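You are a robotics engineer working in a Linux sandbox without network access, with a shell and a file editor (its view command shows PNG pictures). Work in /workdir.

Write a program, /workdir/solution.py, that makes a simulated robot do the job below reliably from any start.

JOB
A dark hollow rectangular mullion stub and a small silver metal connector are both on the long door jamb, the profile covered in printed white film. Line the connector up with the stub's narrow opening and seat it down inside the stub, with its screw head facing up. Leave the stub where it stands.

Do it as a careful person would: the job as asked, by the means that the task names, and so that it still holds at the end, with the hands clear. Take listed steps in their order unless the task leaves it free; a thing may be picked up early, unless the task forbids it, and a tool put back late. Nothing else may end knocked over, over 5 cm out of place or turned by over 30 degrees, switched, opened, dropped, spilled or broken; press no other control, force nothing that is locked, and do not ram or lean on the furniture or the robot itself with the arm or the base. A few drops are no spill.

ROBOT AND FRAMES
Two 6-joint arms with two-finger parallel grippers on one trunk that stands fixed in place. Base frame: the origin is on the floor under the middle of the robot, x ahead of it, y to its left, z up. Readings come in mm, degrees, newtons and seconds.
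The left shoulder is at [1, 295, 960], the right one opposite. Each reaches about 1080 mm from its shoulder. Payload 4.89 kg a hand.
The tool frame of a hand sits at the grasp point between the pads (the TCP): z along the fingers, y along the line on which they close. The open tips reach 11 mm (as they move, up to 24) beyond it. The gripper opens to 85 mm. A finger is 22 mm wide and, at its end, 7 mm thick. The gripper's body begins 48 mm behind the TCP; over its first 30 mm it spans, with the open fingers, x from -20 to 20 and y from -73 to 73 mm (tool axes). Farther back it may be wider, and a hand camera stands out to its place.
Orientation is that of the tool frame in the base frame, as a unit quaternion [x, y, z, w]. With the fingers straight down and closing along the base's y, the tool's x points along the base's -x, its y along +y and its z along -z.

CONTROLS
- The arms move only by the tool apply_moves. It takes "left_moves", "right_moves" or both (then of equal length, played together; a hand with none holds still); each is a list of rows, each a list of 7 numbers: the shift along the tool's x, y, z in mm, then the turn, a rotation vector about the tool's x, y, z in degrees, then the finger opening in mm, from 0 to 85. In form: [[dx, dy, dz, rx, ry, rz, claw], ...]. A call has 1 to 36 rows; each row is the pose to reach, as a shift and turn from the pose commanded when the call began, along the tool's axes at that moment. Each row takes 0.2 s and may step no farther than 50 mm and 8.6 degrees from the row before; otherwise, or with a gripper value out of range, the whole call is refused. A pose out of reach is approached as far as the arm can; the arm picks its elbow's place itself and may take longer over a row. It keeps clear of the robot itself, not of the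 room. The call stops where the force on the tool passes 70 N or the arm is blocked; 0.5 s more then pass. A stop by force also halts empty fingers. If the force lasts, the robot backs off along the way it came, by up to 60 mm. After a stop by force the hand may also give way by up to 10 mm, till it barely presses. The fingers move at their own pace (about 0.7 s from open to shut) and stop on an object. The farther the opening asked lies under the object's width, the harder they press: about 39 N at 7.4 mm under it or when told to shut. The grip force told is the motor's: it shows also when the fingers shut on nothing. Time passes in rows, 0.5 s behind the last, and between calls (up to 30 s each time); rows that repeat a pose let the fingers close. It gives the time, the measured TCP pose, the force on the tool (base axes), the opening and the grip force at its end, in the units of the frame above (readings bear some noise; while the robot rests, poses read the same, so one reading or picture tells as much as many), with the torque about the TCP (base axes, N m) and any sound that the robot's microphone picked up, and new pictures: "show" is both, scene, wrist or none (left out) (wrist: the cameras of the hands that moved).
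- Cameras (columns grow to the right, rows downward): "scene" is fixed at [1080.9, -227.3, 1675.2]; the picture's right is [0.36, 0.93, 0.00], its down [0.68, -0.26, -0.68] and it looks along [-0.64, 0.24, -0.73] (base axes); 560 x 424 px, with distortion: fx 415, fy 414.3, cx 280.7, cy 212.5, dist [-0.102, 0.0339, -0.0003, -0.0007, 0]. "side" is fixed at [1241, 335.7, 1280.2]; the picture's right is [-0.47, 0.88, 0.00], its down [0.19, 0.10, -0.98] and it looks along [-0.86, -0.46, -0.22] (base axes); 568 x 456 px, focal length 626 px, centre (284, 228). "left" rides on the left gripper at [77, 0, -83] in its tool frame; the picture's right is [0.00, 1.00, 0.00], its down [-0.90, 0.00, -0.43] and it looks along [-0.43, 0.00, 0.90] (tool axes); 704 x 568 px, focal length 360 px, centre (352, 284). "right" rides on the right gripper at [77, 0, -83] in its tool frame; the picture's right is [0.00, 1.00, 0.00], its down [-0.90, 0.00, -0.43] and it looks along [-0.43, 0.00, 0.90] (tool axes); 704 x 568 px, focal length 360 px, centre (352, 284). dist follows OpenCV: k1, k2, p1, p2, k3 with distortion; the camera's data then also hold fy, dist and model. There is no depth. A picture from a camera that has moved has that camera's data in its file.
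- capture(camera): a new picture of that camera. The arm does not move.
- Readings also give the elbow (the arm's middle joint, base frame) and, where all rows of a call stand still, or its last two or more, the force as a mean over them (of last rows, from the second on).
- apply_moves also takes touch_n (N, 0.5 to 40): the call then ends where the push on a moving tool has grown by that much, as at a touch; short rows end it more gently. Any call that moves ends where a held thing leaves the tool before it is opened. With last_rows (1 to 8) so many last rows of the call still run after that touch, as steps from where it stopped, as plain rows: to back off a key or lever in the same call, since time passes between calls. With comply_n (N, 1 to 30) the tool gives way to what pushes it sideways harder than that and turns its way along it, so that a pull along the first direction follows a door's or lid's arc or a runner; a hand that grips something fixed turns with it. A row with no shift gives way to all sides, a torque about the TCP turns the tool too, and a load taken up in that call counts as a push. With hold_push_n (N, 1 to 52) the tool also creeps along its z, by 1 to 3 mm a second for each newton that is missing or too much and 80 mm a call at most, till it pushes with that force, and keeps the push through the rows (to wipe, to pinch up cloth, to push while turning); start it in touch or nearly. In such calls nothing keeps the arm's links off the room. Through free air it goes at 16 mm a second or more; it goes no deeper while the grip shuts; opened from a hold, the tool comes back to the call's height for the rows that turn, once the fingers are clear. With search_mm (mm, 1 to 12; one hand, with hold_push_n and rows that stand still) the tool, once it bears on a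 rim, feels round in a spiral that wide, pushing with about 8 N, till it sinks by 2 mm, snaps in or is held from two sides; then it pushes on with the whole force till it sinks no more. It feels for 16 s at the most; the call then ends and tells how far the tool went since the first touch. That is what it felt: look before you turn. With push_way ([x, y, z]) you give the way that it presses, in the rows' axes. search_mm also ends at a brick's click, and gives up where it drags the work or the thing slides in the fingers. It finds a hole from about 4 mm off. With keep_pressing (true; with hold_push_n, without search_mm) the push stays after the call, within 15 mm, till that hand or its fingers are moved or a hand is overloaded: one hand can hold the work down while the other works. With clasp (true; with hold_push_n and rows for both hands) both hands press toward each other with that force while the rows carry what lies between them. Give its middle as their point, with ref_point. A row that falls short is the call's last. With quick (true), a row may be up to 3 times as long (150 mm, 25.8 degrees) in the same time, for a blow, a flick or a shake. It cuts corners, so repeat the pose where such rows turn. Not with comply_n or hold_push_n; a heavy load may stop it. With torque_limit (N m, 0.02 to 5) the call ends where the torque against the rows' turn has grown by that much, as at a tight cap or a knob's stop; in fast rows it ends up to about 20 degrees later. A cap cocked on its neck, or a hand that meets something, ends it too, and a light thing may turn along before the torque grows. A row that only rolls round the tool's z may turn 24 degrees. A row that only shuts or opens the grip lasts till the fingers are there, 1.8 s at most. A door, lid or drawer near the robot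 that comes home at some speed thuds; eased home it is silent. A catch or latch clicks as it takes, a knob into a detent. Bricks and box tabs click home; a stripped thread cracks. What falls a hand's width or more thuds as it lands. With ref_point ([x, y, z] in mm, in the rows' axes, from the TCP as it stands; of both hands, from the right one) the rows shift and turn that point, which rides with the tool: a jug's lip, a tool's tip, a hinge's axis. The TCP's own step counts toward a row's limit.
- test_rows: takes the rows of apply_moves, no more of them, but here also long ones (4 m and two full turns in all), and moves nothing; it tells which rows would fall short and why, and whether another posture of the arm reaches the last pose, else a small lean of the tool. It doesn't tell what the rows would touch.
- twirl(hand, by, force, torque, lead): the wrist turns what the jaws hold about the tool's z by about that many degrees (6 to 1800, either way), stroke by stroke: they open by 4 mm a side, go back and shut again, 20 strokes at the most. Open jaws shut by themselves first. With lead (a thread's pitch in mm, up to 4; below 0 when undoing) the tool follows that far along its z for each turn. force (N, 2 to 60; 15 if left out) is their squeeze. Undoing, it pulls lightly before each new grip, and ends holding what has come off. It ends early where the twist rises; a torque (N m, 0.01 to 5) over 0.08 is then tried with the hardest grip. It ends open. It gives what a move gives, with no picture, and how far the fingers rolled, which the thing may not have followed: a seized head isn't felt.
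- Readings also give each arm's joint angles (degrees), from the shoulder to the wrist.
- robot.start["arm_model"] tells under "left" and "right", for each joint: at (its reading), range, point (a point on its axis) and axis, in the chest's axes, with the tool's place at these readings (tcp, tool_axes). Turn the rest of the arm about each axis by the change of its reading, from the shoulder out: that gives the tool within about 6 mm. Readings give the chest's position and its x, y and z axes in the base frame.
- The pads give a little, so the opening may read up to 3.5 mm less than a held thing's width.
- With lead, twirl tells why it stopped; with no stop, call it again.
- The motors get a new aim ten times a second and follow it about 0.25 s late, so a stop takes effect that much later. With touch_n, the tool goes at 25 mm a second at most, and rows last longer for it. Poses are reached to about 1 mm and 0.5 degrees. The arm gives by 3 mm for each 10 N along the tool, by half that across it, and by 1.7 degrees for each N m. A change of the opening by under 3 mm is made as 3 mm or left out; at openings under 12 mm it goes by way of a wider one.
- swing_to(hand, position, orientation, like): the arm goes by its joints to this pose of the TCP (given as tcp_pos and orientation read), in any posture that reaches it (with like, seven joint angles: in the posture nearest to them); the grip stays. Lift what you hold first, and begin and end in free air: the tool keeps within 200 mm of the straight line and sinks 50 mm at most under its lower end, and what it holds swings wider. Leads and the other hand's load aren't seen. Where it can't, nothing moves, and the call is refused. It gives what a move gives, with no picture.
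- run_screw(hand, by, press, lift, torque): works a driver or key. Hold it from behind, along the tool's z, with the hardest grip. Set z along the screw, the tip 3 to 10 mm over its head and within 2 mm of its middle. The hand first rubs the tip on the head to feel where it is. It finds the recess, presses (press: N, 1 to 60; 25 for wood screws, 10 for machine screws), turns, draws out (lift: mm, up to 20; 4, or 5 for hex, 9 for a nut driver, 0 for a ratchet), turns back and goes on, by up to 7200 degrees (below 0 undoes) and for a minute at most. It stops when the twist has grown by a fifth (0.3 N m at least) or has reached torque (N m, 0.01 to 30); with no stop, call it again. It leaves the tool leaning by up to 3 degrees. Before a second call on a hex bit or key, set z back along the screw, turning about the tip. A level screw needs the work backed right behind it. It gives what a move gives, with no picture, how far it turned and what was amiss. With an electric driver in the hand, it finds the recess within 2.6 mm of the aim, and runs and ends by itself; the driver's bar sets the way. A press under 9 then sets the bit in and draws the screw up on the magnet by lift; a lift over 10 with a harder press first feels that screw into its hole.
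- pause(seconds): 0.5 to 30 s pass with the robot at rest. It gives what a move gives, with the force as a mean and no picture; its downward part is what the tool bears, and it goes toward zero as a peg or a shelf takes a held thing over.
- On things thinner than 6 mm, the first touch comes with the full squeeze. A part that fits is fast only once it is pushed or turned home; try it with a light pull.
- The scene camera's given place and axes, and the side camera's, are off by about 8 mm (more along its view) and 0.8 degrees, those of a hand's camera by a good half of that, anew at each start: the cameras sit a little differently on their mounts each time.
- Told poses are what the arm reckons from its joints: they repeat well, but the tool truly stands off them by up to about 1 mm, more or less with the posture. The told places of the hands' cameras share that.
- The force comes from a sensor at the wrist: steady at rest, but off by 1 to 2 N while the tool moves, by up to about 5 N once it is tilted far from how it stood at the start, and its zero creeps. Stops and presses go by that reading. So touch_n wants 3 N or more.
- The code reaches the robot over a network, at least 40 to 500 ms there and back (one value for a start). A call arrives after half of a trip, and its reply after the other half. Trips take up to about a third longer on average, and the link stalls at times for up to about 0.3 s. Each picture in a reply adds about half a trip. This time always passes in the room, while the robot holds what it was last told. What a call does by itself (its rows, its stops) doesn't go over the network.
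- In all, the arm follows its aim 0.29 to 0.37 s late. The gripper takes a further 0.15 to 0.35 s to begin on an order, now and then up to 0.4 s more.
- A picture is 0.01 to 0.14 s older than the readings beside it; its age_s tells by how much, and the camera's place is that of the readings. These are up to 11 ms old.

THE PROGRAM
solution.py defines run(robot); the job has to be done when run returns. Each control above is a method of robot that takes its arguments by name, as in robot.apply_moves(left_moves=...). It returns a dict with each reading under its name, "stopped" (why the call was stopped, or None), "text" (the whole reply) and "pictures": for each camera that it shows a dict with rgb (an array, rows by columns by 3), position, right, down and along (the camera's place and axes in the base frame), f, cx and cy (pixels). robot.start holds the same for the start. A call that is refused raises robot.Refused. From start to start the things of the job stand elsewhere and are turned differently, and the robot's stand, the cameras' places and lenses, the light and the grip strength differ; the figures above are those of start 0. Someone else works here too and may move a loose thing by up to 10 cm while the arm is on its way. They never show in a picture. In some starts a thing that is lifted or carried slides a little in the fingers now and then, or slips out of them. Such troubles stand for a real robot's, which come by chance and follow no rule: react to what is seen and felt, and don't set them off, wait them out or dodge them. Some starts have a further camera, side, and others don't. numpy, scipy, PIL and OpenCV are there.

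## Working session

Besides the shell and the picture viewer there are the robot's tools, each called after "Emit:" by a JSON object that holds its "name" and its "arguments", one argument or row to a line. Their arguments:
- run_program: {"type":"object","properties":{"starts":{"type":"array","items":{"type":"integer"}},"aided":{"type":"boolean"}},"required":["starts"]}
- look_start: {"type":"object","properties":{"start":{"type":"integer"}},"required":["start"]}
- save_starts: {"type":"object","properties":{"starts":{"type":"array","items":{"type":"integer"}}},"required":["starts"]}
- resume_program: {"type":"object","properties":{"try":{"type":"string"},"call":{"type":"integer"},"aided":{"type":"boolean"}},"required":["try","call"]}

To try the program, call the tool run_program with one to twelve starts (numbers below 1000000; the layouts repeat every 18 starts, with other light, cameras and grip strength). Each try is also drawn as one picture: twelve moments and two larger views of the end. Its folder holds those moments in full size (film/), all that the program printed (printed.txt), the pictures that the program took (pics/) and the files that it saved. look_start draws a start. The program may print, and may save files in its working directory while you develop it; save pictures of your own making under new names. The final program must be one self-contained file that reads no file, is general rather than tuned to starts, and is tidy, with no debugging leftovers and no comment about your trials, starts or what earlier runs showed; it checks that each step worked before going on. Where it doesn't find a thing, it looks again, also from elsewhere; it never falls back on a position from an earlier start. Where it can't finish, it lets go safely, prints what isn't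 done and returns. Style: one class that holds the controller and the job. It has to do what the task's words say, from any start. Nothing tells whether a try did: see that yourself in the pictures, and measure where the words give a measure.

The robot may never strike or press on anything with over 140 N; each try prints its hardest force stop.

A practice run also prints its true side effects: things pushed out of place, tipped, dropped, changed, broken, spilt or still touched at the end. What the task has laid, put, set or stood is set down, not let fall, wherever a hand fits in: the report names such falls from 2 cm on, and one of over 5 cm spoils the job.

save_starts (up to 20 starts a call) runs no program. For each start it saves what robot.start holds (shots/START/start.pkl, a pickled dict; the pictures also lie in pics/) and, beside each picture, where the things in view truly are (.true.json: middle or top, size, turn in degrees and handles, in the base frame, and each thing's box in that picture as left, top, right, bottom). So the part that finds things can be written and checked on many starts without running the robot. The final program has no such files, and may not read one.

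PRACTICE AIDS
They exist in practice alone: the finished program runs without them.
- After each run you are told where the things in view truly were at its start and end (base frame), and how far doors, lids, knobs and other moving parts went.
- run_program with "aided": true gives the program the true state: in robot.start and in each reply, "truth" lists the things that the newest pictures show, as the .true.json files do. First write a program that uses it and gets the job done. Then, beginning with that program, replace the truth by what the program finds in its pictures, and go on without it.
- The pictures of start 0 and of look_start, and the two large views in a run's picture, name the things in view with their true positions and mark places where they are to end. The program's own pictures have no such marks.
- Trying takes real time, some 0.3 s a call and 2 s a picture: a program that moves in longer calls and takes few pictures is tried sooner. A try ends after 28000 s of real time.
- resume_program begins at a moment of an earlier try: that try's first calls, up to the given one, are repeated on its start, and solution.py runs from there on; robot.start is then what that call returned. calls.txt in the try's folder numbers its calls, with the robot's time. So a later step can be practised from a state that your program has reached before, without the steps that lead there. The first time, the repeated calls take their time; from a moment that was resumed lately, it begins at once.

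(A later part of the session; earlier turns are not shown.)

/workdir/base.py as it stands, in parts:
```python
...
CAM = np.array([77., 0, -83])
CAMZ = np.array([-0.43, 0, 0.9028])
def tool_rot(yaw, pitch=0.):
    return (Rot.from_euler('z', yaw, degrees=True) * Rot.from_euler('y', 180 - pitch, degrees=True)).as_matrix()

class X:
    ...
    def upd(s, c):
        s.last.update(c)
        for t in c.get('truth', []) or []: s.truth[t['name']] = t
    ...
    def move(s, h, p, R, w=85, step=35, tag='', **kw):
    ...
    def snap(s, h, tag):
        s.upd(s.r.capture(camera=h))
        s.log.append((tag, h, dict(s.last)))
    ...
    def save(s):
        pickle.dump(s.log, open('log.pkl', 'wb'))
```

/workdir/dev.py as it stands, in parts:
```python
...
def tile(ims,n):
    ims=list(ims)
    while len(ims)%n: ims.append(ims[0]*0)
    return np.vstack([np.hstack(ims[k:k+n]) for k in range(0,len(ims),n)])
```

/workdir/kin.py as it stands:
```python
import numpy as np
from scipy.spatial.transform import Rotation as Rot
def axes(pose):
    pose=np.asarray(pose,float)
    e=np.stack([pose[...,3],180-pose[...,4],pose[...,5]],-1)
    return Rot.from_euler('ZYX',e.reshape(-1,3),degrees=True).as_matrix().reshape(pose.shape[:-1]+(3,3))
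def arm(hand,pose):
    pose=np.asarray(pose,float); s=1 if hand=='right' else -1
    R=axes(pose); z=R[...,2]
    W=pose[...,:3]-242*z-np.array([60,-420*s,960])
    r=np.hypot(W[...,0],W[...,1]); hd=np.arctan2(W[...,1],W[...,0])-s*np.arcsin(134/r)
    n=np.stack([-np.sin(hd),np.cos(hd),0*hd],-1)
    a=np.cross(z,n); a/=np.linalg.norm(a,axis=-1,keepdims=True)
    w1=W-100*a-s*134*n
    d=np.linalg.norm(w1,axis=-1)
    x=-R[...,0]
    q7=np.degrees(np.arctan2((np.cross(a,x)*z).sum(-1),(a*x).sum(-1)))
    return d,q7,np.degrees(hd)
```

View /workdir/runs/005_start12/film.png

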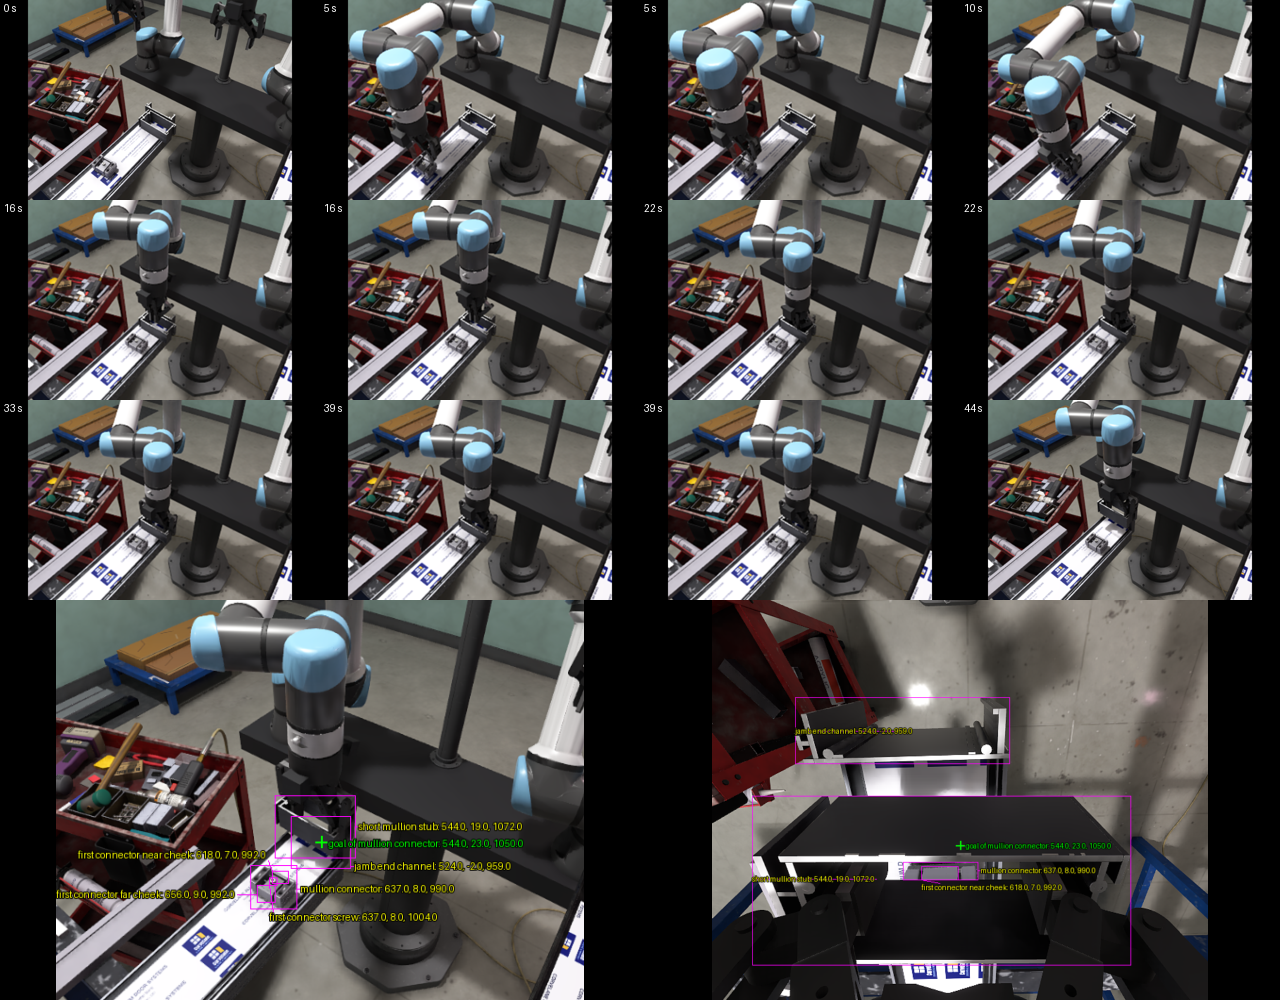

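```bash
cd /workdir; cat base.py kin.py > solution.py; cat >> solution.py <<'EOF'
def run(robot):
    x = X(robot)
    rng = np.random.default_rng(int(abs(robot.start['left_tcp_pos'][0] * 10 + robot.start['pictures']['scene']['rgb'].sum())))
    st = x.truth.get('short mullion stub bore')
    h = 'left' if rng.random() < 0.5 else 'right'
    o = 'left' if h == 'right' else 'right'
    s = 1 if h == 'right' else -1
    x.move(o, [330, 400 * s, 1280], tool_rot(0))
    cur = [np.array([*x.last[h + '_tcp_pos'], 0, 0, 0.])]
    def go(pose, w=85):
        pose = np.array(pose, float)
        p0, R0 = x.pose(h)
        d = pose - cur[0]
        n = int(max(1, np.ceil(np.linalg.norm(d[:3]) / 40), np.ceil(np.linalg.norm(d[3:]) / 7)))
        path = cur[0] + d * np.arange(1, n + 1)[:, None] / n
        for k in range(0, n, 20):
            p0, R0 = x.pose(h)
            rows = [[*(R0.T @ (q[:3] - p0)), *Rot.from_matrix(R0.T @ axes(q)).as_rotvec(degrees=True), w] for q in path[k:k + 20]]
            x.upd(robot.apply_moves(**{h + '_moves': [[float(v) for v in r] for r in rows]}, show='none'))
        cur[0] = pose
        e = np.linalg.norm(x.pose(h)[0] - pose[:3])
        if e > 2 or x.last['stopped']: print('short', pose.round(), e, x.last['stopped'], arm(h, pose))
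    for cx, roll in ((590, 0), (790, 0), (900, 18)):
        pose = np.array([0, 0, 0, -90 * s, -25.5, roll * -s], float)
        if axes(pose)[0, 2] < -0.01: pose[5] *= -1
        pose[:3] = np.array([cx, 0, 1235]) - axes(pose) @ CAM
        go(pose); x.snap(h, 'survey')
    def views(tg, n, tag):
        done = 0
        for _ in range(20000):
            pose = np.array([0, 0, 0, rng.uniform(-170, 170), rng.uniform(-45, 15), rng.uniform(-25, 25) * (rng.random() < .5)])
            R = axes(pose)
            if (R @ CAMZ)[2] > -np.cos(np.radians(38)): continue
            pose[:3] = np.array(tg) + np.append(rng.normal(0, 12, 2), 0) - R @ (CAM + CAMZ * rng.uniform(145, 200))
            d, q7, hd = arm(h, pose)
            if d > 808 or abs(q7) > 165 or abs(pose[3] - hd) > 170 or pose[2] - 45 * abs(R[2, 1]) < 1052: continue
            go(pose); x.snap(h, tag); done += 1
            if done == n: break
    views([*x.truth['mullion connector']['centre'][:2], 1000], 4, 'conn')
    views([*x.truth['short mullion stub']['centre'][:2], 1020], 4, 'stub')
    x.log.insert(0, ('start', h, robot.start))
    x.save()
EOF
```

```text
(no output)
```

Emit:
{"name": "run_program", "arguments": {
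  "starts": [0,1,2,3,4,5,6,7,8],
  "aided": true
}}

```text
start 0: the program crashed; ended at 13 s after 9 calls; force stops 0; side effects: none; picture: runs/006_start0/film.png
truly, at the start (base frame, mm): mullion connector middle [825.0, -8.0, 990.0], turned 79.0 degrees; short mullion stub bore top [600.0, 14.0, 975.0], turned 108.0 degrees; jamb end channel middle [524.0, -2.0, 959.0], slid to 7.0 (shut 0.0, open 20.0); short mullion stub middle [599.0, 18.0, 997.0], turned 108.0 degrees
truly, at the end (base frame, mm): mullion connector middle [825.0, -8.0, 990.0], turned 79.0 degrees; short mullion stub bore top [600.0, 14.0, 975.0], turned 108.0 degrees; first connector near cheek middle [843.0, -12.0, 992.0], slid to 3.2 (shut 0.0, open 3.0); first connector screw middle [825.0, -8.0, 1004.0], turned to 1800.0 degrees (shut 0.0, open 1800.0); first connector far cheek middle [807.0, -5.0, 992.0], slid to 3.2 (shut 0.0, open 3.0); front jamb screw middle [1200.0, 0.0, 964.0], turned -90.0 degrees; short mullion stub middle [599.0, 18.0, 997.0], turned 108.0 degrees; pale grey cover trim middle [1283.0, -167.0, 940.0], turned -90.0 degrees; jamb end channel middle [524.0, -2.0, 959.0], slid to 7.0 (shut 0.0, open 20.0); door jamb profile middle [1316.0, 0.0, 952.0], turned -90.0 degrees
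truly, parts that move: jamb end channel slides from 0 (shut) to 20 (open) mm: 7 at the start, 7 to 7 on the way, 7 at the end; first connector far cheek slides from 0 (shut) to 3 (open) mm: 3.2 at the start, 3.2 to 3.2 on the way, 3.2 at the end; first connector screw turns from 0 (shut) to 1800 (open) degrees: 1800 at the start, 1800 to 1800 on the way, 1800 at the end; first connector near cheek slides from 0 (shut) to 3 (open) mm: 3.2 at the start, 3.2 to 3.2 on the way, 3.2 at the end
short [ 926.  -36. 1131.  -90.  -26.  -18.] 2.1941661805072448 None (np.float64(812.2058029209306), np.float64(109.08393479733003), np.float64(10.672399437591654))
Traceback (most recent call last):
  File "solution.py", line 98, in run
    views([*x.truth['mullion connector']['centre'][:2], 1000], 4, 'conn')
    ~~~~~^^^^^^^^^^^^^^^^^^^^^^^^^^^^^^^^^^^^^^^^^^^^^^^^^^^^^^^^^^^^^^^^
  File "solution.py", line 96, in views
    go(pose); x.snap(h, tag); done += 1
    ~~^^^^^^
  File "solution.py", line 78, in go
    x.upd(robot.apply_moves(**{h + '_moves': [[float(v) for v in r] for r in rows]}, show='none'))
          ~~~~~~~~~~~~~~~~~^^^^^^^^^^^^^^^^^^^^^^^^^^^^^^^^^^^^^^^^^^^^^^^^^^^^^^^^^^^^^^^^^^^^^^
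Refused: row 1 steps farther than a row can; nothing moved

start 1: the program crashed; ended at 12 s after 10 calls; force stops 0; side effects: none; picture: runs/006_start1/film.png
truly, at the start (base frame, mm): mullion connector middle [991.0, 3.0, 990.0], turned 43.0 degrees; short mullion stub bore top [650.0, -30.0, 975.0], turned 180.0 degrees; short mullion stub middle [646.0, -30.0, 997.0], turned 180.0 degrees; jamb end channel middle [574.0, -2.0, 959.0], slid to 7.0 (shut 0.0, open 20.0); driver bit middle [583.0, -377.0, 810.0], turned 4.0 degrees; driver bit middle [583.0, -388.0, 810.0], turned 4.0 degrees; short black offcut middle [634.0, -372.0, 812.0], turned 16.0 degrees; small bit box middle [583.0, -383.0, 807.0], turned -86.0 degrees; long grey offcut middle [475.0, -401.0, 805.0], turned -80.0 degrees
truly, at the end (base frame, mm): mullion connector middle [991.0, 3.0, 990.0], turned 43.0 degrees; short mullion stub bore top [650.0, -30.0, 975.0], turned 180.0 degrees; first connector screw middle [991.0, 3.0, 1004.0], turned to 1800.0 degrees (shut 0.0, open 1800.0); first connector far cheek middle [978.0, 16.0, 992.0], slid to 3.2 (shut 0.0, open 3.0); first connector near cheek middle [1004.0, -11.0, 992.0], slid to 3.2 (shut 0.0, open 3.0); short mullion stub middle [646.0, -30.0, 997.0], turned 180.0 degrees; white wedge middle [940.0, -250.0, 935.0], turned -90.0 degrees; front jamb screw middle [1250.0, 0.0, 964.0], turned -90.0 degrees; jamb end channel middle [574.0, -2.0, 959.0], slid to 7.0 (shut 0.0, open 20.0)
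truly, parts that move: jamb end channel slides from 0 (shut) to 20 (open) mm: 7 at the start, 7 to 7 on the way, 7 at the end; first connector far cheek slides from 0 (shut) to 3 (open) mm: 3.2 at the start, 3.2 to 3.2 on the way, 3.2 at the end; first connector screw turns from 0 (shut) to 1800 (open) degrees: 1800 at the start, 1800 to 1800 on the way, 1800 at the end; first connector near cheek slides from 0 (shut) to 3 (open) mm: 3.2 at the start, 3.2 to 3.2 on the way, 3.2 at the end
short [ 970.   50. 1069.  153.  -36.  -18.] 63.30887871582622 None (np.float64(797.6499071805898), np.float64(-161.5977687800131), np.float64(-7.245819565711562))
Traceback (most recent call last):
  File "solution.py", line 98, in run
    views([*x.truth['mullion connector']['centre'][:2], 1000], 4, 'conn')
    ~~~~~^^^^^^^^^^^^^^^^^^^^^^^^^^^^^^^^^^^^^^^^^^^^^^^^^^^^^^^^^^^^^^^^
  File "solution.py", line 96, in views
    go(pose); x.snap(h, tag); done += 1
    ~~^^^^^^
  File "solution.py", line 78, in go
    x.upd(robot.apply_moves(**{h + '_moves': [[float(v) for v in r] for r in rows]}, show='none'))
          ~~~~~~~~~~~~~~~~~^^^^^^^^^^^^^^^^^^^^^^^^^^^^^^^^^^^^^^^^^^^^^^^^^^^^^^^^^^^^^^^^^^^^^^
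Refused: row 1 steps farther than a row can; nothing moved

start 2: the program crashed; ended at 11 s after 9 calls; force stops 0; side effects: none; picture: runs/006_start2/film.png
truly, at the start (base frame, mm): mullion connector middle [902.0, -10.0, 990.0], turned 172.0 degrees; short mullion stub bore top [582.0, -29.0, 975.0], turned 133.0 degrees; short mullion stub middle [579.0, -26.0, 997.0], turned 133.0 degrees; jamb end channel middle [524.0, -2.0, 959.0], slid to 7.0 (shut 0.0, open 20.0)
truly, at the end (base frame, mm): mullion connector middle [902.0, -10.0, 990.0], turned 172.0 degrees; short mullion stub bore top [582.0, -29.0, 975.0], turned 133.0 degrees; first connector screw middle [902.0, -10.0, 1004.0], turned to 1800.0 degrees (shut 0.0, open 1800.0); first connector far cheek middle [899.0, -28.0, 992.0], slid to 3.2 (shut 0.0, open 3.0); first connector near cheek middle [905.0, 8.0, 992.0], slid to 3.2 (shut 0.0, open 3.0); white wedge middle [890.0, -250.0, 935.0], turned -90.0 degrees; front jamb screw middle [1200.0, 0.0, 964.0], turned -90.0 degrees; short mullion stub middle [579.0, -26.0, 997.0], turned 133.0 degrees; pale grey cover trim middle [1283.0, -167.0, 940.0], turned -90.0 degrees; jamb end channel middle [524.0, -2.0, 959.0], slid to 7.0 (shut 0.0, open 20.0); door jamb profile middle [1316.0, 0.0, 952.0], turned -90.0 degrees
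truly, parts that move: jamb end channel slides from 0 (shut) to 20 (open) mm: 7 at the start, 7 to 7 on the way, 7 at the end; first connector screw turns from 0 (shut) to 1800 (open) degrees: 1800 at the start, 1800 to 1800 on the way, 1800 at the end; first connector far cheek slides from 0 (shut) to 3 (open) mm: 3.2 at the start, 3.2 to 3.2 on the way, 3.2 at the end; first connector near cheek slides from 0 (shut) to 3 (open) mm: 3.2 at the start, 3.2 to 3.2 on the way, 3.2 at the end
Traceback (most recent call last):
  File "solution.py", line 98, in run
    views([*x.truth['mullion connector']['centre'][:2], 1000], 4, 'conn')
    ~~~~~^^^^^^^^^^^^^^^^^^^^^^^^^^^^^^^^^^^^^^^^^^^^^^^^^^^^^^^^^^^^^^^^
  File "solution.py", line 96, in views
    go(pose); x.snap(h, tag); done += 1
    ~~^^^^^^
  File "solution.py", line 78, in go
    x.upd(robot.apply_moves(**{h + '_moves': [[float(v) for v in r] for r in rows]}, show='none'))
          ~~~~~~~~~~~~~~~~~^^^^^^^^^^^^^^^^^^^^^^^^^^^^^^^^^^^^^^^^^^^^^^^^^^^^^^^^^^^^^^^^^^^^^^
Refused: row 1 steps farther than a row can; nothing moved

start 3: the program crashed; ended at 17 s after 13 calls; force stops 0; side effects: none; picture: runs/006_start3/film.png
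truly, at the start (base frame, mm): mullion connector middle [882.0, 16.0, 990.0], turned 139.0 degrees; short mullion stub middle [612.0, 4.0, 997.0], turned -102.0 degrees; jamb end channel middle [574.0, -2.0, 959.0], slid to 7.0 (shut 0.0, open 20.0)
truly, at the end (base frame, mm): mullion connector middle [882.0, 16.0, 990.0], turned 139.0 degrees; short mullion stub bore top [613.0, 8.0, 975.0], turned -102.0 degrees; first connector screw middle [882.0, 16.0, 1004.0], turned to 1800.0 degrees (shut 0.0, open 1800.0); first connector near cheek middle [894.0, 30.0, 992.0], slid to 3.2 (shut 0.0, open 3.0); first connector far cheek middle [870.0, 2.0, 992.0], slid to 3.2 (shut 0.0, open 3.0); short mullion stub middle [612.0, 4.0, 997.0], turned -102.0 degrees; jamb end channel middle [574.0, -2.0, 959.0], slid to 7.0 (shut 0.0, open 20.0); white wedge middle [940.0, -250.0, 935.0], turned -90.0 degrees
truly, parts that move: jamb end channel slides from 0 (shut) to 20 (open) mm: 7 at the start, 7 to 7 on the way, 7 at the end; first connector far cheek slides from 0 (shut) to 3 (open) mm: 3.2 at the start, 3.2 to 3.2 on the way, 3.2 at the end; first connector screw turns from 0 (shut) to 1800 (open) degrees: 1800 at the start, 1800 to 1800 on the way, 1800 at the end; first connector near cheek slides from 0 (shut) to 3 (open) mm: 3.2 at the start, 3.2 to 3.2 on the way, 3.2 at the end
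Traceback (most recent call last):
  File "solution.py", line 98, in run
    views([*x.truth['mullion connector']['centre'][:2], 1000], 4, 'conn')
    ~~~~~^^^^^^^^^^^^^^^^^^^^^^^^^^^^^^^^^^^^^^^^^^^^^^^^^^^^^^^^^^^^^^^^
  File "solution.py", line 96, in views
    go(pose); x.snap(h, tag); done += 1
    ~~^^^^^^
  File "solution.py", line 78, in go
    x.upd(robot.apply_moves(**{h + '_moves': [[float(v) for v in r] for r in rows]}, show='none'))
          ~~~~~~~~~~~~~~~~~^^^^^^^^^^^^^^^^^^^^^^^^^^^^^^^^^^^^^^^^^^^^^^^^^^^^^^^^^^^^^^^^^^^^^^
Refused: row 1 steps farther than a row can; nothing moved

start 4: the program ran to its end; ended at 55 s after 26 calls; force stops 0; side effects: none; picture: runs/006_start4/film.png
truly, at the start (base frame, mm): mullion connector middle [736.0, -28.0, 990.0], turned 17.0 degrees; short mullion stub bore top [591.0, 9.0, 975.0], turned 154.0 degrees; short mullion stub middle [587.0, 11.0, 997.0], turned 154.0 degrees; jamb end channel middle [524.0, -2.0, 959.0], slid to 7.0 (shut 0.0, open 20.0); first connector far cheek middle [730.0, -10.0, 992.0], slid to 3.2 (shut 0.0, open 3.0); first connector screw middle [736.0, -28.0, 1004.0], turned to 1800.0 degrees (shut 0.0, open 1800.0); first connector near cheek middle [742.0, -46.0, 992.0], slid to 3.2 (shut 0.0, open 3.0)
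truly, at the end (base frame, mm): mullion connector middle [736.0, -28.0, 990.0], turned 17.0 degrees; short mullion stub bore top [591.0, 9.0, 975.0], turned 154.0 degrees; short mullion stub middle [587.0, 11.0, 997.0], turned 154.0 degrees; jamb end channel middle [524.0, -2.0, 959.0], slid to 7.0 (shut 0.0, open 20.0); first connector far cheek middle [730.0, -10.0, 992.0], slid to 3.2 (shut 0.0, open 3.0); first connector screw middle [736.0, -28.0, 1004.0], turned to 1800.0 degrees (shut 0.0, open 1800.0); first connector screw shank middle [736.0, -28.0, 991.0], slid to 4.0 (shut 0.0, open 4.0); first connector near cheek middle [742.0, -46.0, 992.0], slid to 3.2 (shut 0.0, open 3.0)
truly, parts that move: jamb end channel slides from 0 (shut) to 20 (open) mm: 7 at the start, 7 to 7 on the way, 7 at the end; first connector far cheek slides from 0 (shut) to 3 (open) mm: 3.2 at the start, 3.2 to 3.2 on the way, 3.2 at the end; first connector screw turns from 0 (shut) to 1800 (open) degrees: 1800 at the start, 1800 to 1800 on the way, 1800 at the end; first connector near cheek slides from 0 (shut) to 3 (open) mm: 3.2 at the start, 3.2 to 3.2 on the way, 3.2 at the end; first connector screw shank slides from 0 (shut) to 4 (open) mm: 4 at the start, 4 to 4 on the way, 4 at the end

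start 5: the program crashed; ended at 25 s after 17 calls; force stops 0; side effects: none; picture: runs/006_start5/film.png
truly, at the start (base frame, mm): mullion connector middle [953.0, -59.0, 990.0], turned 81.0 degrees; short mullion stub bore top [600.0, -36.0, 975.0], turned -106.0 degrees; short mullion stub middle [599.0, -40.0, 997.0], turned -106.0 degrees; jamb end channel middle [524.0, -52.0, 959.0], slid to 7.0 (shut 0.0, open 20.0)
truly, at the end (base frame, mm): mullion connector middle [953.0, -59.0, 990.0], turned 81.0 degrees; short mullion stub bore top [600.0, -36.0, 975.0], turned -106.0 degrees; first connector screw middle [953.0, -59.0, 1004.0], turned to 1800.0 degrees (shut 0.0, open 1800.0); first connector far cheek middle [935.0, -56.0, 992.0], slid to 3.2 (shut 0.0, open 3.0); first connector near cheek middle [971.0, -62.0, 992.0], slid to 3.2 (shut 0.0, open 3.0); front jamb screw middle [1200.0, -50.0, 964.0], turned -90.0 degrees; white wedge middle [890.0, -300.0, 935.0], turned -90.0 degrees; short mullion stub middle [599.0, -40.0, 997.0], turned -106.0 degrees; door jamb profile middle [1316.0, -50.0, 952.0], turned -90.0 degrees; jamb end channel middle [524.0, -52.0, 959.0], slid to 7.0 (shut 0.0, open 20.0); pale grey cover trim middle [1283.0, -217.0, 940.0], turned -90.0 degrees
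truly, parts that move: jamb end channel slides from 0 (shut) to 20 (open) mm: 7 at the start, 7 to 7 on the way, 7 at the end; first connector far cheek slides from 0 (shut) to 3 (open) mm: 3.2 at the start, 3.2 to 3.2 on the way, 3.2 at the end; first connector screw turns from 0 (shut) to 1800 (open) degrees: 1800 at the start, 1800 to 1800 on the way, 1800 at the end; first connector near cheek slides from 0 (shut) to 3 (open) mm: 3.2 at the start, 3.2 to 3.2 on the way, 3.2 at the end
Traceback (most recent call last):
  File "solution.py", line 99, in run
    views([*x.truth['short mullion stub']['centre'][:2], 1020], 4, 'stub')
    ~~~~~^^^^^^^^^^^^^^^^^^^^^^^^^^^^^^^^^^^^^^^^^^^^^^^^^^^^^^^^^^^^^^^^^
  File "solution.py", line 96, in views
    go(pose); x.snap(h, tag); done += 1
    ~~^^^^^^
  File "solution.py", line 78, in go
    x.upd(robot.apply_moves(**{h + '_moves': [[float(v) for v in r] for r in rows]}, show='none'))
          ~~~~~~~~~~~~~~~~~^^^^^^^^^^^^^^^^^^^^^^^^^^^^^^^^^^^^^^^^^^^^^^^^^^^^^^^^^^^^^^^^^^^^^^
Refused: row 1 steps farther than a row can; nothing moved

start 6: the program crashed; ended at 14 s after 9 calls; force stops 0; side effects: none; picture: runs/006_start6/film.png
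truly, at the start (base frame, mm): mullion connector middle [905.0, 41.0, 990.0], turned -116.0 degrees; short mullion stub bore top [698.0, 61.0, 975.0], turned -73.0 degrees; jamb end channel middle [524.0, 48.0, 959.0], slid to 7.0 (shut 0.0, open 20.0); short mullion stub middle [699.0, 57.0, 997.0], turned -73.0 degrees
truly, at the end (base frame, mm): mullion connector middle [905.0, 41.0, 990.0], turned -116.0 degrees; short mullion stub bore top [698.0, 61.0, 975.0], turned -73.0 degrees; first connector screw middle [905.0, 41.0, 1004.0], turned to 1800.0 degrees (shut 0.0, open 1800.0); first connector far cheek middle [922.0, 33.0, 992.0], slid to 3.2 (shut 0.0, open 3.0); first connector near cheek middle [888.0, 49.0, 992.0], slid to 3.2 (shut 0.0, open 3.0); white wedge middle [890.0, -200.0, 935.0], turned -90.0 degrees; short mullion stub middle [699.0, 57.0, 997.0], turned -73.0 degrees; front jamb screw middle [1200.0, 50.0, 964.0], turned -90.0 degrees; sponge middle [1080.0, -360.0, 946.0]; pale grey cover trim middle [1283.0, -117.0, 940.0], turned -90.0 degrees; jamb end channel middle [524.0, 48.0, 959.0], slid to 7.0 (shut 0.0, open 20.0); door jamb profile middle [1316.0, 50.0, 952.0], turned -90.0 degrees
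truly, parts that move: jamb end channel slides from 0 (shut) to 20 (open) mm: 7 at the start, 7 to 7 on the way, 7 at the end; first connector near cheek slides from 0 (shut) to 3 (open) mm: 3.2 at the start, 3.2 to 3.2 on the way, 3.2 at the end; first connector screw turns from 0 (shut) to 1800 (open) degrees: 1800 at the start, 1800 to 1800 on the way, 1800 at the end; first connector far cheek slides from 0 (shut) to 3 (open) mm: 3.2 at the start, 3.2 to 3.2 on the way, 3.2 at the end
Traceback (most recent call last):
  File "solution.py", line 98, in run
    views([*x.truth['mullion connector']['centre'][:2], 1000], 4, 'conn')
    ~~~~~^^^^^^^^^^^^^^^^^^^^^^^^^^^^^^^^^^^^^^^^^^^^^^^^^^^^^^^^^^^^^^^^
  File "solution.py", line 96, in views
    go(pose); x.snap(h, tag); done += 1
    ~~^^^^^^
  File "solution.py", line 78, in go
    x.upd(robot.apply_moves(**{h + '_moves': [[float(v) for v in r] for r in rows]}, show='none'))
          ~~~~~~~~~~~~~~~~~^^^^^^^^^^^^^^^^^^^^^^^^^^^^^^^^^^^^^^^^^^^^^^^^^^^^^^^^^^^^^^^^^^^^^^
Refused: row 1 steps farther than a row can; nothing moved

start 7: the program crashed; ended at 22 s after 15 calls; force stops 0; side effects: none; picture: runs/006_start7/film.png
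truly, at the start (base frame, mm): mullion connector middle [902.0, -39.0, 990.0], turned -157.0 degrees; short mullion stub bore top [747.0, -52.0, 975.0], turned 84.0 degrees; jamb end channel middle [524.0, -52.0, 959.0], slid to 7.0 (shut 0.0, open 20.0); short mullion stub middle [747.0, -48.0, 997.0], turned 84.0 degrees
truly, at the end (base frame, mm): mullion connector middle [902.0, -39.0, 990.0], turned -157.0 degrees; short mullion stub bore top [747.0, -52.0, 975.0], turned 84.0 degrees; first connector screw middle [902.0, -39.0, 1004.0], turned to 1800.0 degrees (shut 0.0, open 1800.0); first connector near cheek middle [895.0, -22.0, 992.0], slid to 3.2 (shut 0.0, open 3.0); first connector far cheek middle [909.0, -56.0, 992.0], slid to 3.2 (shut 0.0, open 3.0); short mullion stub middle [747.0, -48.0, 997.0], turned 84.0 degrees; white wedge middle [890.0, -300.0, 935.0], turned -90.0 degrees; jamb end channel middle [524.0, -52.0, 959.0], slid to 7.0 (shut 0.0, open 20.0); front jamb screw middle [1200.0, -50.0, 964.0], turned -90.0 degrees
truly, parts that move: jamb end channel slides from 0 (shut) to 20 (open) mm: 7 at the start, 7 to 7 on the way, 7 at the end; first connector near cheek slides from 0 (shut) to 3 (open) mm: 3.2 at the start, 3.2 to 3.2 on the way, 3.2 at the end; first connector screw turns from 0 (shut) to 1800 (open) degrees: 1800 at the start, 1800 to 1800 on the way, 1800 at the end; first connector far cheek slides from 0 (shut) to 3 (open) mm: 3.2 at the start, 3.2 to 3.2 on the way, 3.2 at the end
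Traceback (most recent call last):
  File "solution.py", line 98, in run
    views([*x.truth['mullion connector']['centre'][:2], 1000], 4, 'conn')
    ~~~~~^^^^^^^^^^^^^^^^^^^^^^^^^^^^^^^^^^^^^^^^^^^^^^^^^^^^^^^^^^^^^^^^
  File "solution.py", line 96, in views
    go(pose); x.snap(h, tag); done += 1
    ~~^^^^^^
  File "solution.py", line 78, in go
    x.upd(robot.apply_moves(**{h + '_moves': [[float(v) for v in r] for r in rows]}, show='none'))
          ~~~~~~~~~~~~~~~~~^^^^^^^^^^^^^^^^^^^^^^^^^^^^^^^^^^^^^^^^^^^^^^^^^^^^^^^^^^^^^^^^^^^^^^
Refused: row 1 steps farther than a row can; nothing moved

start 8: the program crashed; ended at 16 s after 15 calls; force stops 0; side effects: none; picture: runs/006_start8/film.png
truly, at the start (base frame, mm): mullion connector middle [900.0, -27.0, 990.0], turned 166.0 degrees; short mullion stub bore top [631.0, -5.0, 975.0], turned -21.0 degrees; jamb end channel middle [524.0, -2.0, 959.0], slid to 7.0 (shut 0.0, open 20.0); short mullion stub middle [635.0, -6.0, 997.0], turned -21.0 degrees; driver bit middle [533.0, -377.0, 810.0], turned 4.0 degrees; driver bit middle [533.0, -388.0, 810.0], turned 4.0 degrees; short black offcut middle [584.0, -372.0, 812.0], turned 16.0 degrees; small bit box middle [533.0, -383.0, 807.0], turned -86.0 degrees; tall white offcut middle [561.0, -419.0, 815.0], turned -71.0 degrees; long grey offcut middle [425.0, -401.0, 805.0], turned -80.0 degrees; teal tapping block middle [616.0, -389.0, 813.0], turned -70.0 degrees
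truly, at the end (base frame, mm): mullion connector middle [900.0, -27.0, 990.0], turned 166.0 degrees; short mullion stub bore top [631.0, -5.0, 975.0], turned -21.0 degrees; first connector screw middle [900.0, -27.0, 1004.0], turned to 1800.0 degrees (shut 0.0, open 1800.0); first connector near cheek middle [904.0, -9.0, 992.0], slid to 3.2 (shut 0.0, open 3.0); first connector far cheek middle [896.0, -45.0, 992.0], slid to 3.2 (shut 0.0, open 3.0); short mullion stub middle [635.0, -6.0, 997.0], turned -21.0 degrees; white wedge middle [890.0, -250.0, 935.0], turned -90.0 degrees; jamb end channel middle [524.0, -2.0, 959.0], slid to 7.0 (shut 0.0, open 20.0); door jamb profile middle [1316.0, 0.0, 952.0], turned -90.0 degrees; pale grey cover trim middle [1283.0, -167.0, 940.0], turned -90.0 degrees
truly, parts that move: jamb end channel slides from 0 (shut) to 20 (open) mm: 7 at the start, 7 to 7 on the way, 7 at the end; first connector screw turns from 0 (shut) to 1800 (open) degrees: 1800 at the start, 1800 to 1800 on the way, 1800 at the end; first connector far cheek slides from 0 (shut) to 3 (open) mm: 3.2 at the start, 3.2 to 3.2 on the way, 3.2 at the end; first connector near cheek slides from 0 (shut) to 3 (open) mm: 3.2 at the start, 3.2 to 3.2 on the way, 3.2 at the end
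Traceback (most recent call last):
  File "solution.py", line 98, in run
    views([*x.truth['mullion connector']['centre'][:2], 1000], 4, 'conn')
    ~~~~~^^^^^^^^^^^^^^^^^^^^^^^^^^^^^^^^^^^^^^^^^^^^^^^^^^^^^^^^^^^^^^^^
  File "solution.py", line 96, in views
    go(pose); x.snap(h, tag); done += 1
    ~~^^^^^^
  File "solution.py", line 78, in go
    x.upd(robot.apply_moves(**{h + '_moves': [[float(v) for v in r] for r in rows]}, show='none'))
          ~~~~~~~~~~~~~~~~~^^^^^^^^^^^^^^^^^^^^^^^^^^^^^^^^^^^^^^^^^^^^^^^^^^^^^^^^^^^^^^^^^^^^^^
Refused: row 1 steps farther than a row can; nothing moved
```

```bash
cd /workdir; cat base.py kin.py > solution.py; cat >> solution.py <<'EOF'
def run(robot):
    x = X(robot)
    rng = np.random.default_rng(int(abs(robot.start['left_tcp_pos'][0] * 10 + robot.start['pictures']['scene']['rgb'].sum())))
    h = 'left' if rng.random() < 0.5 else 'right'
    o = 'left' if h == 'right' else 'right'
    s = 1 if h == 'right' else -1
    x.move(o, [330, 400 * s, 1280], tool_rot(0))
    cur = [np.array([*x.last[h + '_tcp_pos'], 0, 0, 0.])]
    def go(pose, w=85):
        pose = np.array(pose, float)
        d = pose - cur[0]
        n = int(max(1, np.ceil(np.linalg.norm(d[:3]) / 30), np.ceil(np.linalg.norm(d[3:]) / 5.5)))
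        path = cur[0] + d * np.arange(1, n + 1)[:, None] / n
        for q in path[:-1]:
            while arm(h, q)[0] > 808:
                v = np.array([60, -420 * s]) - q[:2]; q[:2] += v / np.linalg.norm(v)
        for k in range(0, n, 16):
            p0, R0 = x.pose(h)
            rows = [[*(R0.T @ (q[:3] - p0)), *Rot.from_matrix(R0.T @ axes(q)).as_rotvec(degrees=True), w] for q in path[k:k + 16]]
            x.upd(robot.apply_moves(**{h + '_moves': [[float(v) for v in r] for r in rows]}, show='none'))
            e = np.linalg.norm(x.pose(h)[0] - path[k:k + 16][-1][:3])
            if e > 2.5 or x.last['stopped']: print('short', path[k:k + 16][-1].round(), e, x.last['stopped'], arm(h, path[k:k + 16][-1]), x.last['text'][:600])
        cur[0] = pose
    try:
        for cx, roll in ((590, 0), (790, 0), (890, 18)):
            pose = np.array([0, 0, 0, -90 * s, -25.5, roll * -s], float)
            if axes(pose)[0, 2] < -0.01: pose[5] *= -1
            pose[:3] = np.array([cx, 0, 1235]) - axes(pose) @ CAM
            go(pose); x.snap(h, 'survey')
        def views(tg, n, tag):
            done = 0
            for _ in range(20000):
                pose = np.array([0, 0, 0, rng.uniform(-170, 170), rng.uniform(-45, 15), rng.uniform(-25, 25) * (rng.random() < .5)])
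                R = axes(pose)
                if (R @ CAMZ)[2] > -np.cos(np.radians(38)): continue
                pose[:3] = np.array(tg) + np.append(rng.normal(0, 12, 2), 0) - R @ (CAM + CAMZ * rng.uniform(145, 200))
                d, q7, hd = arm(h, pose)
                if d > 808 or abs(q7) > 165 or abs(pose[3] - hd) > 170 or pose[2] - 45 * abs(R[2, 1]) < 1052: continue
                go(pose); x.snap(h, tag); done += 1
                if done == n: break
        views([*x.truth['mullion connector']['centre'][:2], 1000], 4, 'conn')
        views([*x.truth['short mullion stub']['centre'][:2], 1020], 4, 'stub')
    except robot.Refused as e:
        print('refused', e)
    x.log.insert(0, ('start', h, robot.start))
    x.save()
EOF
```

```text
(no output)
```

Emit:
{"name": "run_program", "arguments": {
  "starts": [1,2,5,9,11,12],
  "aided": true
}}

```text
start 1: the program ran to its end; ended at 63 s after 31 calls; force stops 0; side effects: none; picture: runs/007_start1/film.png
truly, at the start (base frame, mm): mullion connector middle [991.0, 3.0, 990.0], turned 43.0 degrees; short mullion stub bore top [650.0, -30.0, 975.0], turned 180.0 degrees; short mullion stub middle [646.0, -30.0, 997.0], turned 180.0 degrees; jamb end channel middle [574.0, -2.0, 959.0], slid to 7.0 (shut 0.0, open 20.0); driver bit middle [583.0, -377.0, 810.0], turned 4.0 degrees; driver bit middle [583.0, -388.0, 810.0], turned 4.0 degrees; short black offcut middle [634.0, -372.0, 812.0], turned 16.0 degrees; small bit box middle [583.0, -383.0, 807.0], turned -86.0 degrees; long grey offcut middle [475.0, -401.0, 805.0], turned -80.0 degrees
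truly, at the end (base frame, mm): mullion connector middle [991.0, 3.0, 990.0], turned 43.0 degrees; short mullion stub bore top [650.0, -30.0, 975.0], turned 180.0 degrees; short mullion stub middle [646.0, -30.0, 997.0], turned 180.0 degrees; jamb end channel middle [574.0, -2.0, 959.0], slid to 7.0 (shut 0.0, open 20.0); first connector far cheek middle [978.0, 16.0, 992.0], slid to 3.2 (shut 0.0, open 3.0); first connector screw middle [991.0, 3.0, 1004.0], turned to 1800.0 degrees (shut 0.0, open 1800.0); first connector near cheek middle [1004.0, -11.0, 992.0], slid to 3.2 (shut 0.0, open 3.0); white wedge middle [940.0, -250.0, 935.0], turned -90.0 degrees
truly, parts that move: jamb end channel slides from 0 (shut) to 20 (open) mm: 7 at the start, 7 to 7 on the way, 7 at the end; first connector far cheek slides from 0 (shut) to 3 (open) mm: 3.2 at the start, 3.2 to 3.2 on the way, 3.2 at the end; first connector screw turns from 0 (shut) to 1800 (open) degrees: 1800 at the start, 1800 to 1800 on the way, 1800 at the end; first connector near cheek slides from 0 (shut) to 3 (open) mm: 3.2 at the start, 3.2 to 3.2 on the way, 3.2 at the end

start 2: the program ran to its end; ended at 67 s after 33 calls; force stops 0; side effects: none; picture: runs/007_start2/film.png
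truly, at the start (base frame, mm): mullion connector middle [902.0, -10.0, 990.0], turned 172.0 degrees; short mullion stub bore top [582.0, -29.0, 975.0], turned 133.0 degrees; short mullion stub middle [579.0, -26.0, 997.0], turned 133.0 degrees; jamb end channel middle [524.0, -2.0, 959.0], slid to 7.0 (shut 0.0, open 20.0)
truly, at the end (base frame, mm): mullion connector middle [902.0, -10.0, 990.0], turned 172.0 degrees; short mullion stub bore top [582.0, -29.0, 975.0], turned 133.0 degrees; short mullion stub middle [579.0, -26.0, 997.0], turned 133.0 degrees; jamb end channel middle [524.0, -2.0, 959.0], slid to 7.0 (shut 0.0, open 20.0); first connector far cheek middle [899.0, -28.0, 992.0], slid to 3.2 (shut 0.0, open 3.0); first connector screw middle [902.0, -10.0, 1004.0], turned to 1800.0 degrees (shut 0.0, open 1800.0); first connector near cheek middle [905.0, 8.0, 992.0], slid to 3.2 (shut 0.0, open 3.0); white wedge middle [890.0, -250.0, 935.0], turned -90.0 degrees; short black offcut middle [584.0, -372.0, 812.0], turned 16.0 degrees; driver bit middle [533.0, -377.0, 810.0], turned 4.0 degrees; teal tapping block middle [616.0, -389.0, 813.0], turned -70.0 degrees; driver bit middle [534.0, -387.0, 810.0], turned 4.0 degrees; small bit box middle [533.0, -382.0, 807.0], turned -86.0 degrees
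truly, parts that move: jamb end channel slides from 0 (shut) to 20 (open) mm: 7 at the start, 7 to 7 on the way, 7 at the end; first connector screw turns from 0 (shut) to 1800 (open) degrees: 1800 at the start, 1800 to 1800 on the way, 1800 at the end; first connector far cheek slides from 0 (shut) to 3 (open) mm: 3.2 at the start, 3.2 to 3.2 on the way, 3.2 at the end; first connector near cheek slides from 0 (shut) to 3 (open) mm: 3.2 at the start, 3.2 to 3.2 on the way, 3.2 at the end

start 5: the program ran to its end; ended at 62 s after 30 calls; force stops 0; side effects: none; picture: runs/007_start5/film.png
truly, at the start (base frame, mm): mullion connector middle [953.0, -59.0, 990.0], turned 81.0 degrees; short mullion stub bore top [600.0, -36.0, 975.0], turned -106.0 degrees; short mullion stub middle [599.0, -40.0, 997.0], turned -106.0 degrees; jamb end channel middle [524.0, -52.0, 959.0], slid to 7.0 (shut 0.0, open 20.0)
truly, at the end (base frame, mm): mullion connector middle [953.0, -59.0, 990.0], turned 81.0 degrees; short mullion stub bore top [600.0, -36.0, 975.0], turned -106.0 degrees; short mullion stub middle [599.0, -40.0, 997.0], turned -106.0 degrees; jamb end channel middle [524.0, -52.0, 959.0], slid to 7.0 (shut 0.0, open 20.0); first connector far cheek middle [935.0, -56.0, 992.0], slid to 3.2 (shut 0.0, open 3.0); first connector screw middle [953.0, -59.0, 1004.0], turned to 1800.0 degrees (shut 0.0, open 1800.0); first connector near cheek middle [971.0, -62.0, 992.0], slid to 3.2 (shut 0.0, open 3.0); white wedge middle [890.0, -300.0, 935.0], turned -90.0 degrees
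truly, parts that move: jamb end channel slides from 0 (shut) to 20 (open) mm: 7 at the start, 7 to 7 on the way, 7 at the end; first connector far cheek slides from 0 (shut) to 3 (open) mm: 3.2 at the start, 3.2 to 3.2 on the way, 3.2 at the end; first connector screw turns from 0 (shut) to 1800 (open) degrees: 1800 at the start, 1800 to 1800 on the way, 1800 at the end; first connector near cheek slides from 0 (shut) to 3 (open) mm: 3.2 at the start, 3.2 to 3.2 on the way, 3.2 at the end

start 9: the program ran to its end; ended at 67 s after 31 calls; force stops 0; side effects: none; picture: runs/007_start9/film.png
truly, at the start (base frame, mm): mullion connector middle [878.0, -36.0, 990.0], turned -27.0 degrees; short mullion stub bore top [737.0, -34.0, 975.0], turned -75.0 degrees; jamb end channel middle [524.0, -52.0, 959.0], slid to 7.0 (shut 0.0, open 20.0); short mullion stub middle [738.0, -38.0, 997.0], turned -75.0 degrees
truly, at the end (base frame, mm): mullion connector middle [878.0, -36.0, 990.0], turned -27.0 degrees; short mullion stub bore top [737.0, -34.0, 975.0], turned -75.0 degrees; short mullion stub middle [738.0, -38.0, 997.0], turned -75.0 degrees; first connector screw middle [878.0, -36.0, 1004.0], turned to 1800.0 degrees (shut 0.0, open 1800.0); first connector near cheek middle [870.0, -53.0, 992.0], slid to 3.2 (shut 0.0, open 3.0); first connector far cheek middle [886.0, -20.0, 992.0], slid to 3.2 (shut 0.0, open 3.0); jamb end channel middle [524.0, -52.0, 959.0], slid to 7.0 (shut 0.0, open 20.0); white wedge middle [890.0, -300.0, 935.0], turned -90.0 degrees
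truly, parts that move: jamb end channel slides from 0 (shut) to 20 (open) mm: 7 at the start, 7 to 7 on the way, 7 at the end; first connector screw turns from 0 (shut) to 1800 (open) degrees: 1800 at the start, 1800 to 1800 on the way, 1800 at the end; first connector near cheek slides from 0 (shut) to 3 (open) mm: 3.2 at the start, 3.2 to 3.2 on the way, 3.2 at the end; first connector far cheek slides from 0 (shut) to 3 (open) mm: 3.2 at the start, 3.2 to 3.2 on the way, 3.2 at the end

start 11: the program ran to its end; ended at 37 s after 24 calls; force stops 0; side effects: none; picture: runs/007_start11/film.png
truly, at the start (base frame, mm): mullion connector middle [975.0, 47.0, 990.0], turned -146.0 degrees; short mullion stub bore top [588.0, 38.0, 975.0], turned 47.0 degrees; jamb end channel middle [524.0, 48.0, 959.0], slid to 7.0 (shut 0.0, open 20.0); short mullion stub middle [591.0, 41.0, 997.0], turned 47.0 degrees
truly, at the end (base frame, mm): mullion connector middle [975.0, 47.0, 990.0], turned -146.0 degrees; short mullion stub bore top [588.0, 38.0, 975.0], turned 47.0 degrees; short mullion stub middle [591.0, 41.0, 997.0], turned 47.0 degrees; jamb end channel middle [524.0, 48.0, 959.0], slid to 7.0 (shut 0.0, open 20.0); first connector near cheek middle [965.0, 62.0, 992.0], slid to 3.2 (shut 0.0, open 3.0); white wedge middle [890.0, -200.0, 935.0], turned -90.0 degrees; first connector screw middle [975.0, 47.0, 1004.0], turned to 1800.0 degrees (shut 0.0, open 1800.0); first connector far cheek middle [986.0, 31.0, 992.0], slid to 3.2 (shut 0.0, open 3.0); short black offcut middle [584.0, -322.0, 812.0], turned 16.0 degrees; teal tapping block middle [616.0, -339.0, 813.0], turned -70.0 degrees; driver bit middle [533.0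, -338.0, 810.0], turned 4.0 degrees; small bit box middle [533.0, -333.0, 807.0], turned -86.0 degrees
truly, parts that move: jamb end channel slides from 0 (shut) to 20 (open) mm: 7 at the start, 7 to 7 on the way, 7 at the end; first connector near cheek slides from 0 (shut) to 3 (open) mm: 3.2 at the start, 3.2 to 3.2 on the way, 3.2 at the end; first connector screw turns from 0 (shut) to 1800 (open) degrees: 1800 at the start, 1800 to 1800 on the way, 1800 at the end; first connector far cheek slides from 0 (shut) to 3 (open) mm: 3.2 at the start, 3.2 to 3.2 on the way, 3.2 at the end

start 12: the program ran to its end; ended at 50 s after 28 calls; force stops 0; side effects: none; picture: runs/007_start12/film.png
truly, at the start (base frame, mm): mullion connector middle [759.0, -12.0, 990.0], turned -84.0 degrees; short mullion stub bore top [544.0, 23.0, 975.0], turned -91.0 degrees; short mullion stub middle [544.0, 19.0, 997.0], turned -91.0 degrees; jamb end channel middle [524.0, -2.0, 959.0], slid to 7.0 (shut 0.0, open 20.0); first connector near cheek middle [741.0, -14.0, 992.0], slid to 3.2 (shut 0.0, open 3.0)
truly, at the end (base frame, mm): mullion connector middle [759.0, -12.0, 990.0], turned -84.0 degrees; short mullion stub bore top [544.0, 23.0, 975.0], turned -91.0 degrees; short mullion stub middle [544.0, 19.0, 997.0], turned -91.0 degrees; jamb end channel middle [524.0, -2.0, 959.0], slid to 7.0 (shut 0.0, open 20.0); first connector near cheek middle [741.0, -14.0, 992.0], slid to 3.2 (shut 0.0, open 3.0); first connector screw middle [759.0, -12.0, 1004.0], turned to 1800.0 degrees (shut 0.0, open 1800.0); first connector far cheek middle [777.0, -10.0, 992.0], slid to 3.2 (shut 0.0, open 3.0); white wedge middle [890.0, -250.0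, 935.0], turned -90.0 degrees
truly, parts that move: jamb end channel slides from 0 (shut) to 20 (open) mm: 7 at the start, 7 to 7 on the way, 7 at the end; first connector near cheek slides from 0 (shut) to 3 (open) mm: 3.2 at the start, 3.2 to 3.2 on the way, 3.2 at the end; first connector screw turns from 0 (shut) to 1800 (open) degrees: 1800 at the start, 1800 to 1800 on the way, 1800 at the end; first connector far cheek slides from 0 (shut) to 3 (open) mm: 3.2 at the start, 3.2 to 3.2 on the way, 3.2 at the end
```

```bash
cd /workdir; cat runs/007_*/printed.txt | cut -c1-300; python3 -c "
from dev import *
ims=[]
for s in (1,5,11,12):
    L=pickle.load(open(f'runs/007_start{s}/log.pkl','rb'))
    P=[l[2]['pictures'][l[1]] for l in L]
    ims+=[cv2.resize(P[i]['rgb'][:,:,::-1],None,fx=.7,fy=.7,interpolation=cv2.INTER_AREA) for i in (1,2,3,4)]
cv2.imwrite('v/a.png',tile(ims,4))
"
```

```text
(no output)
```

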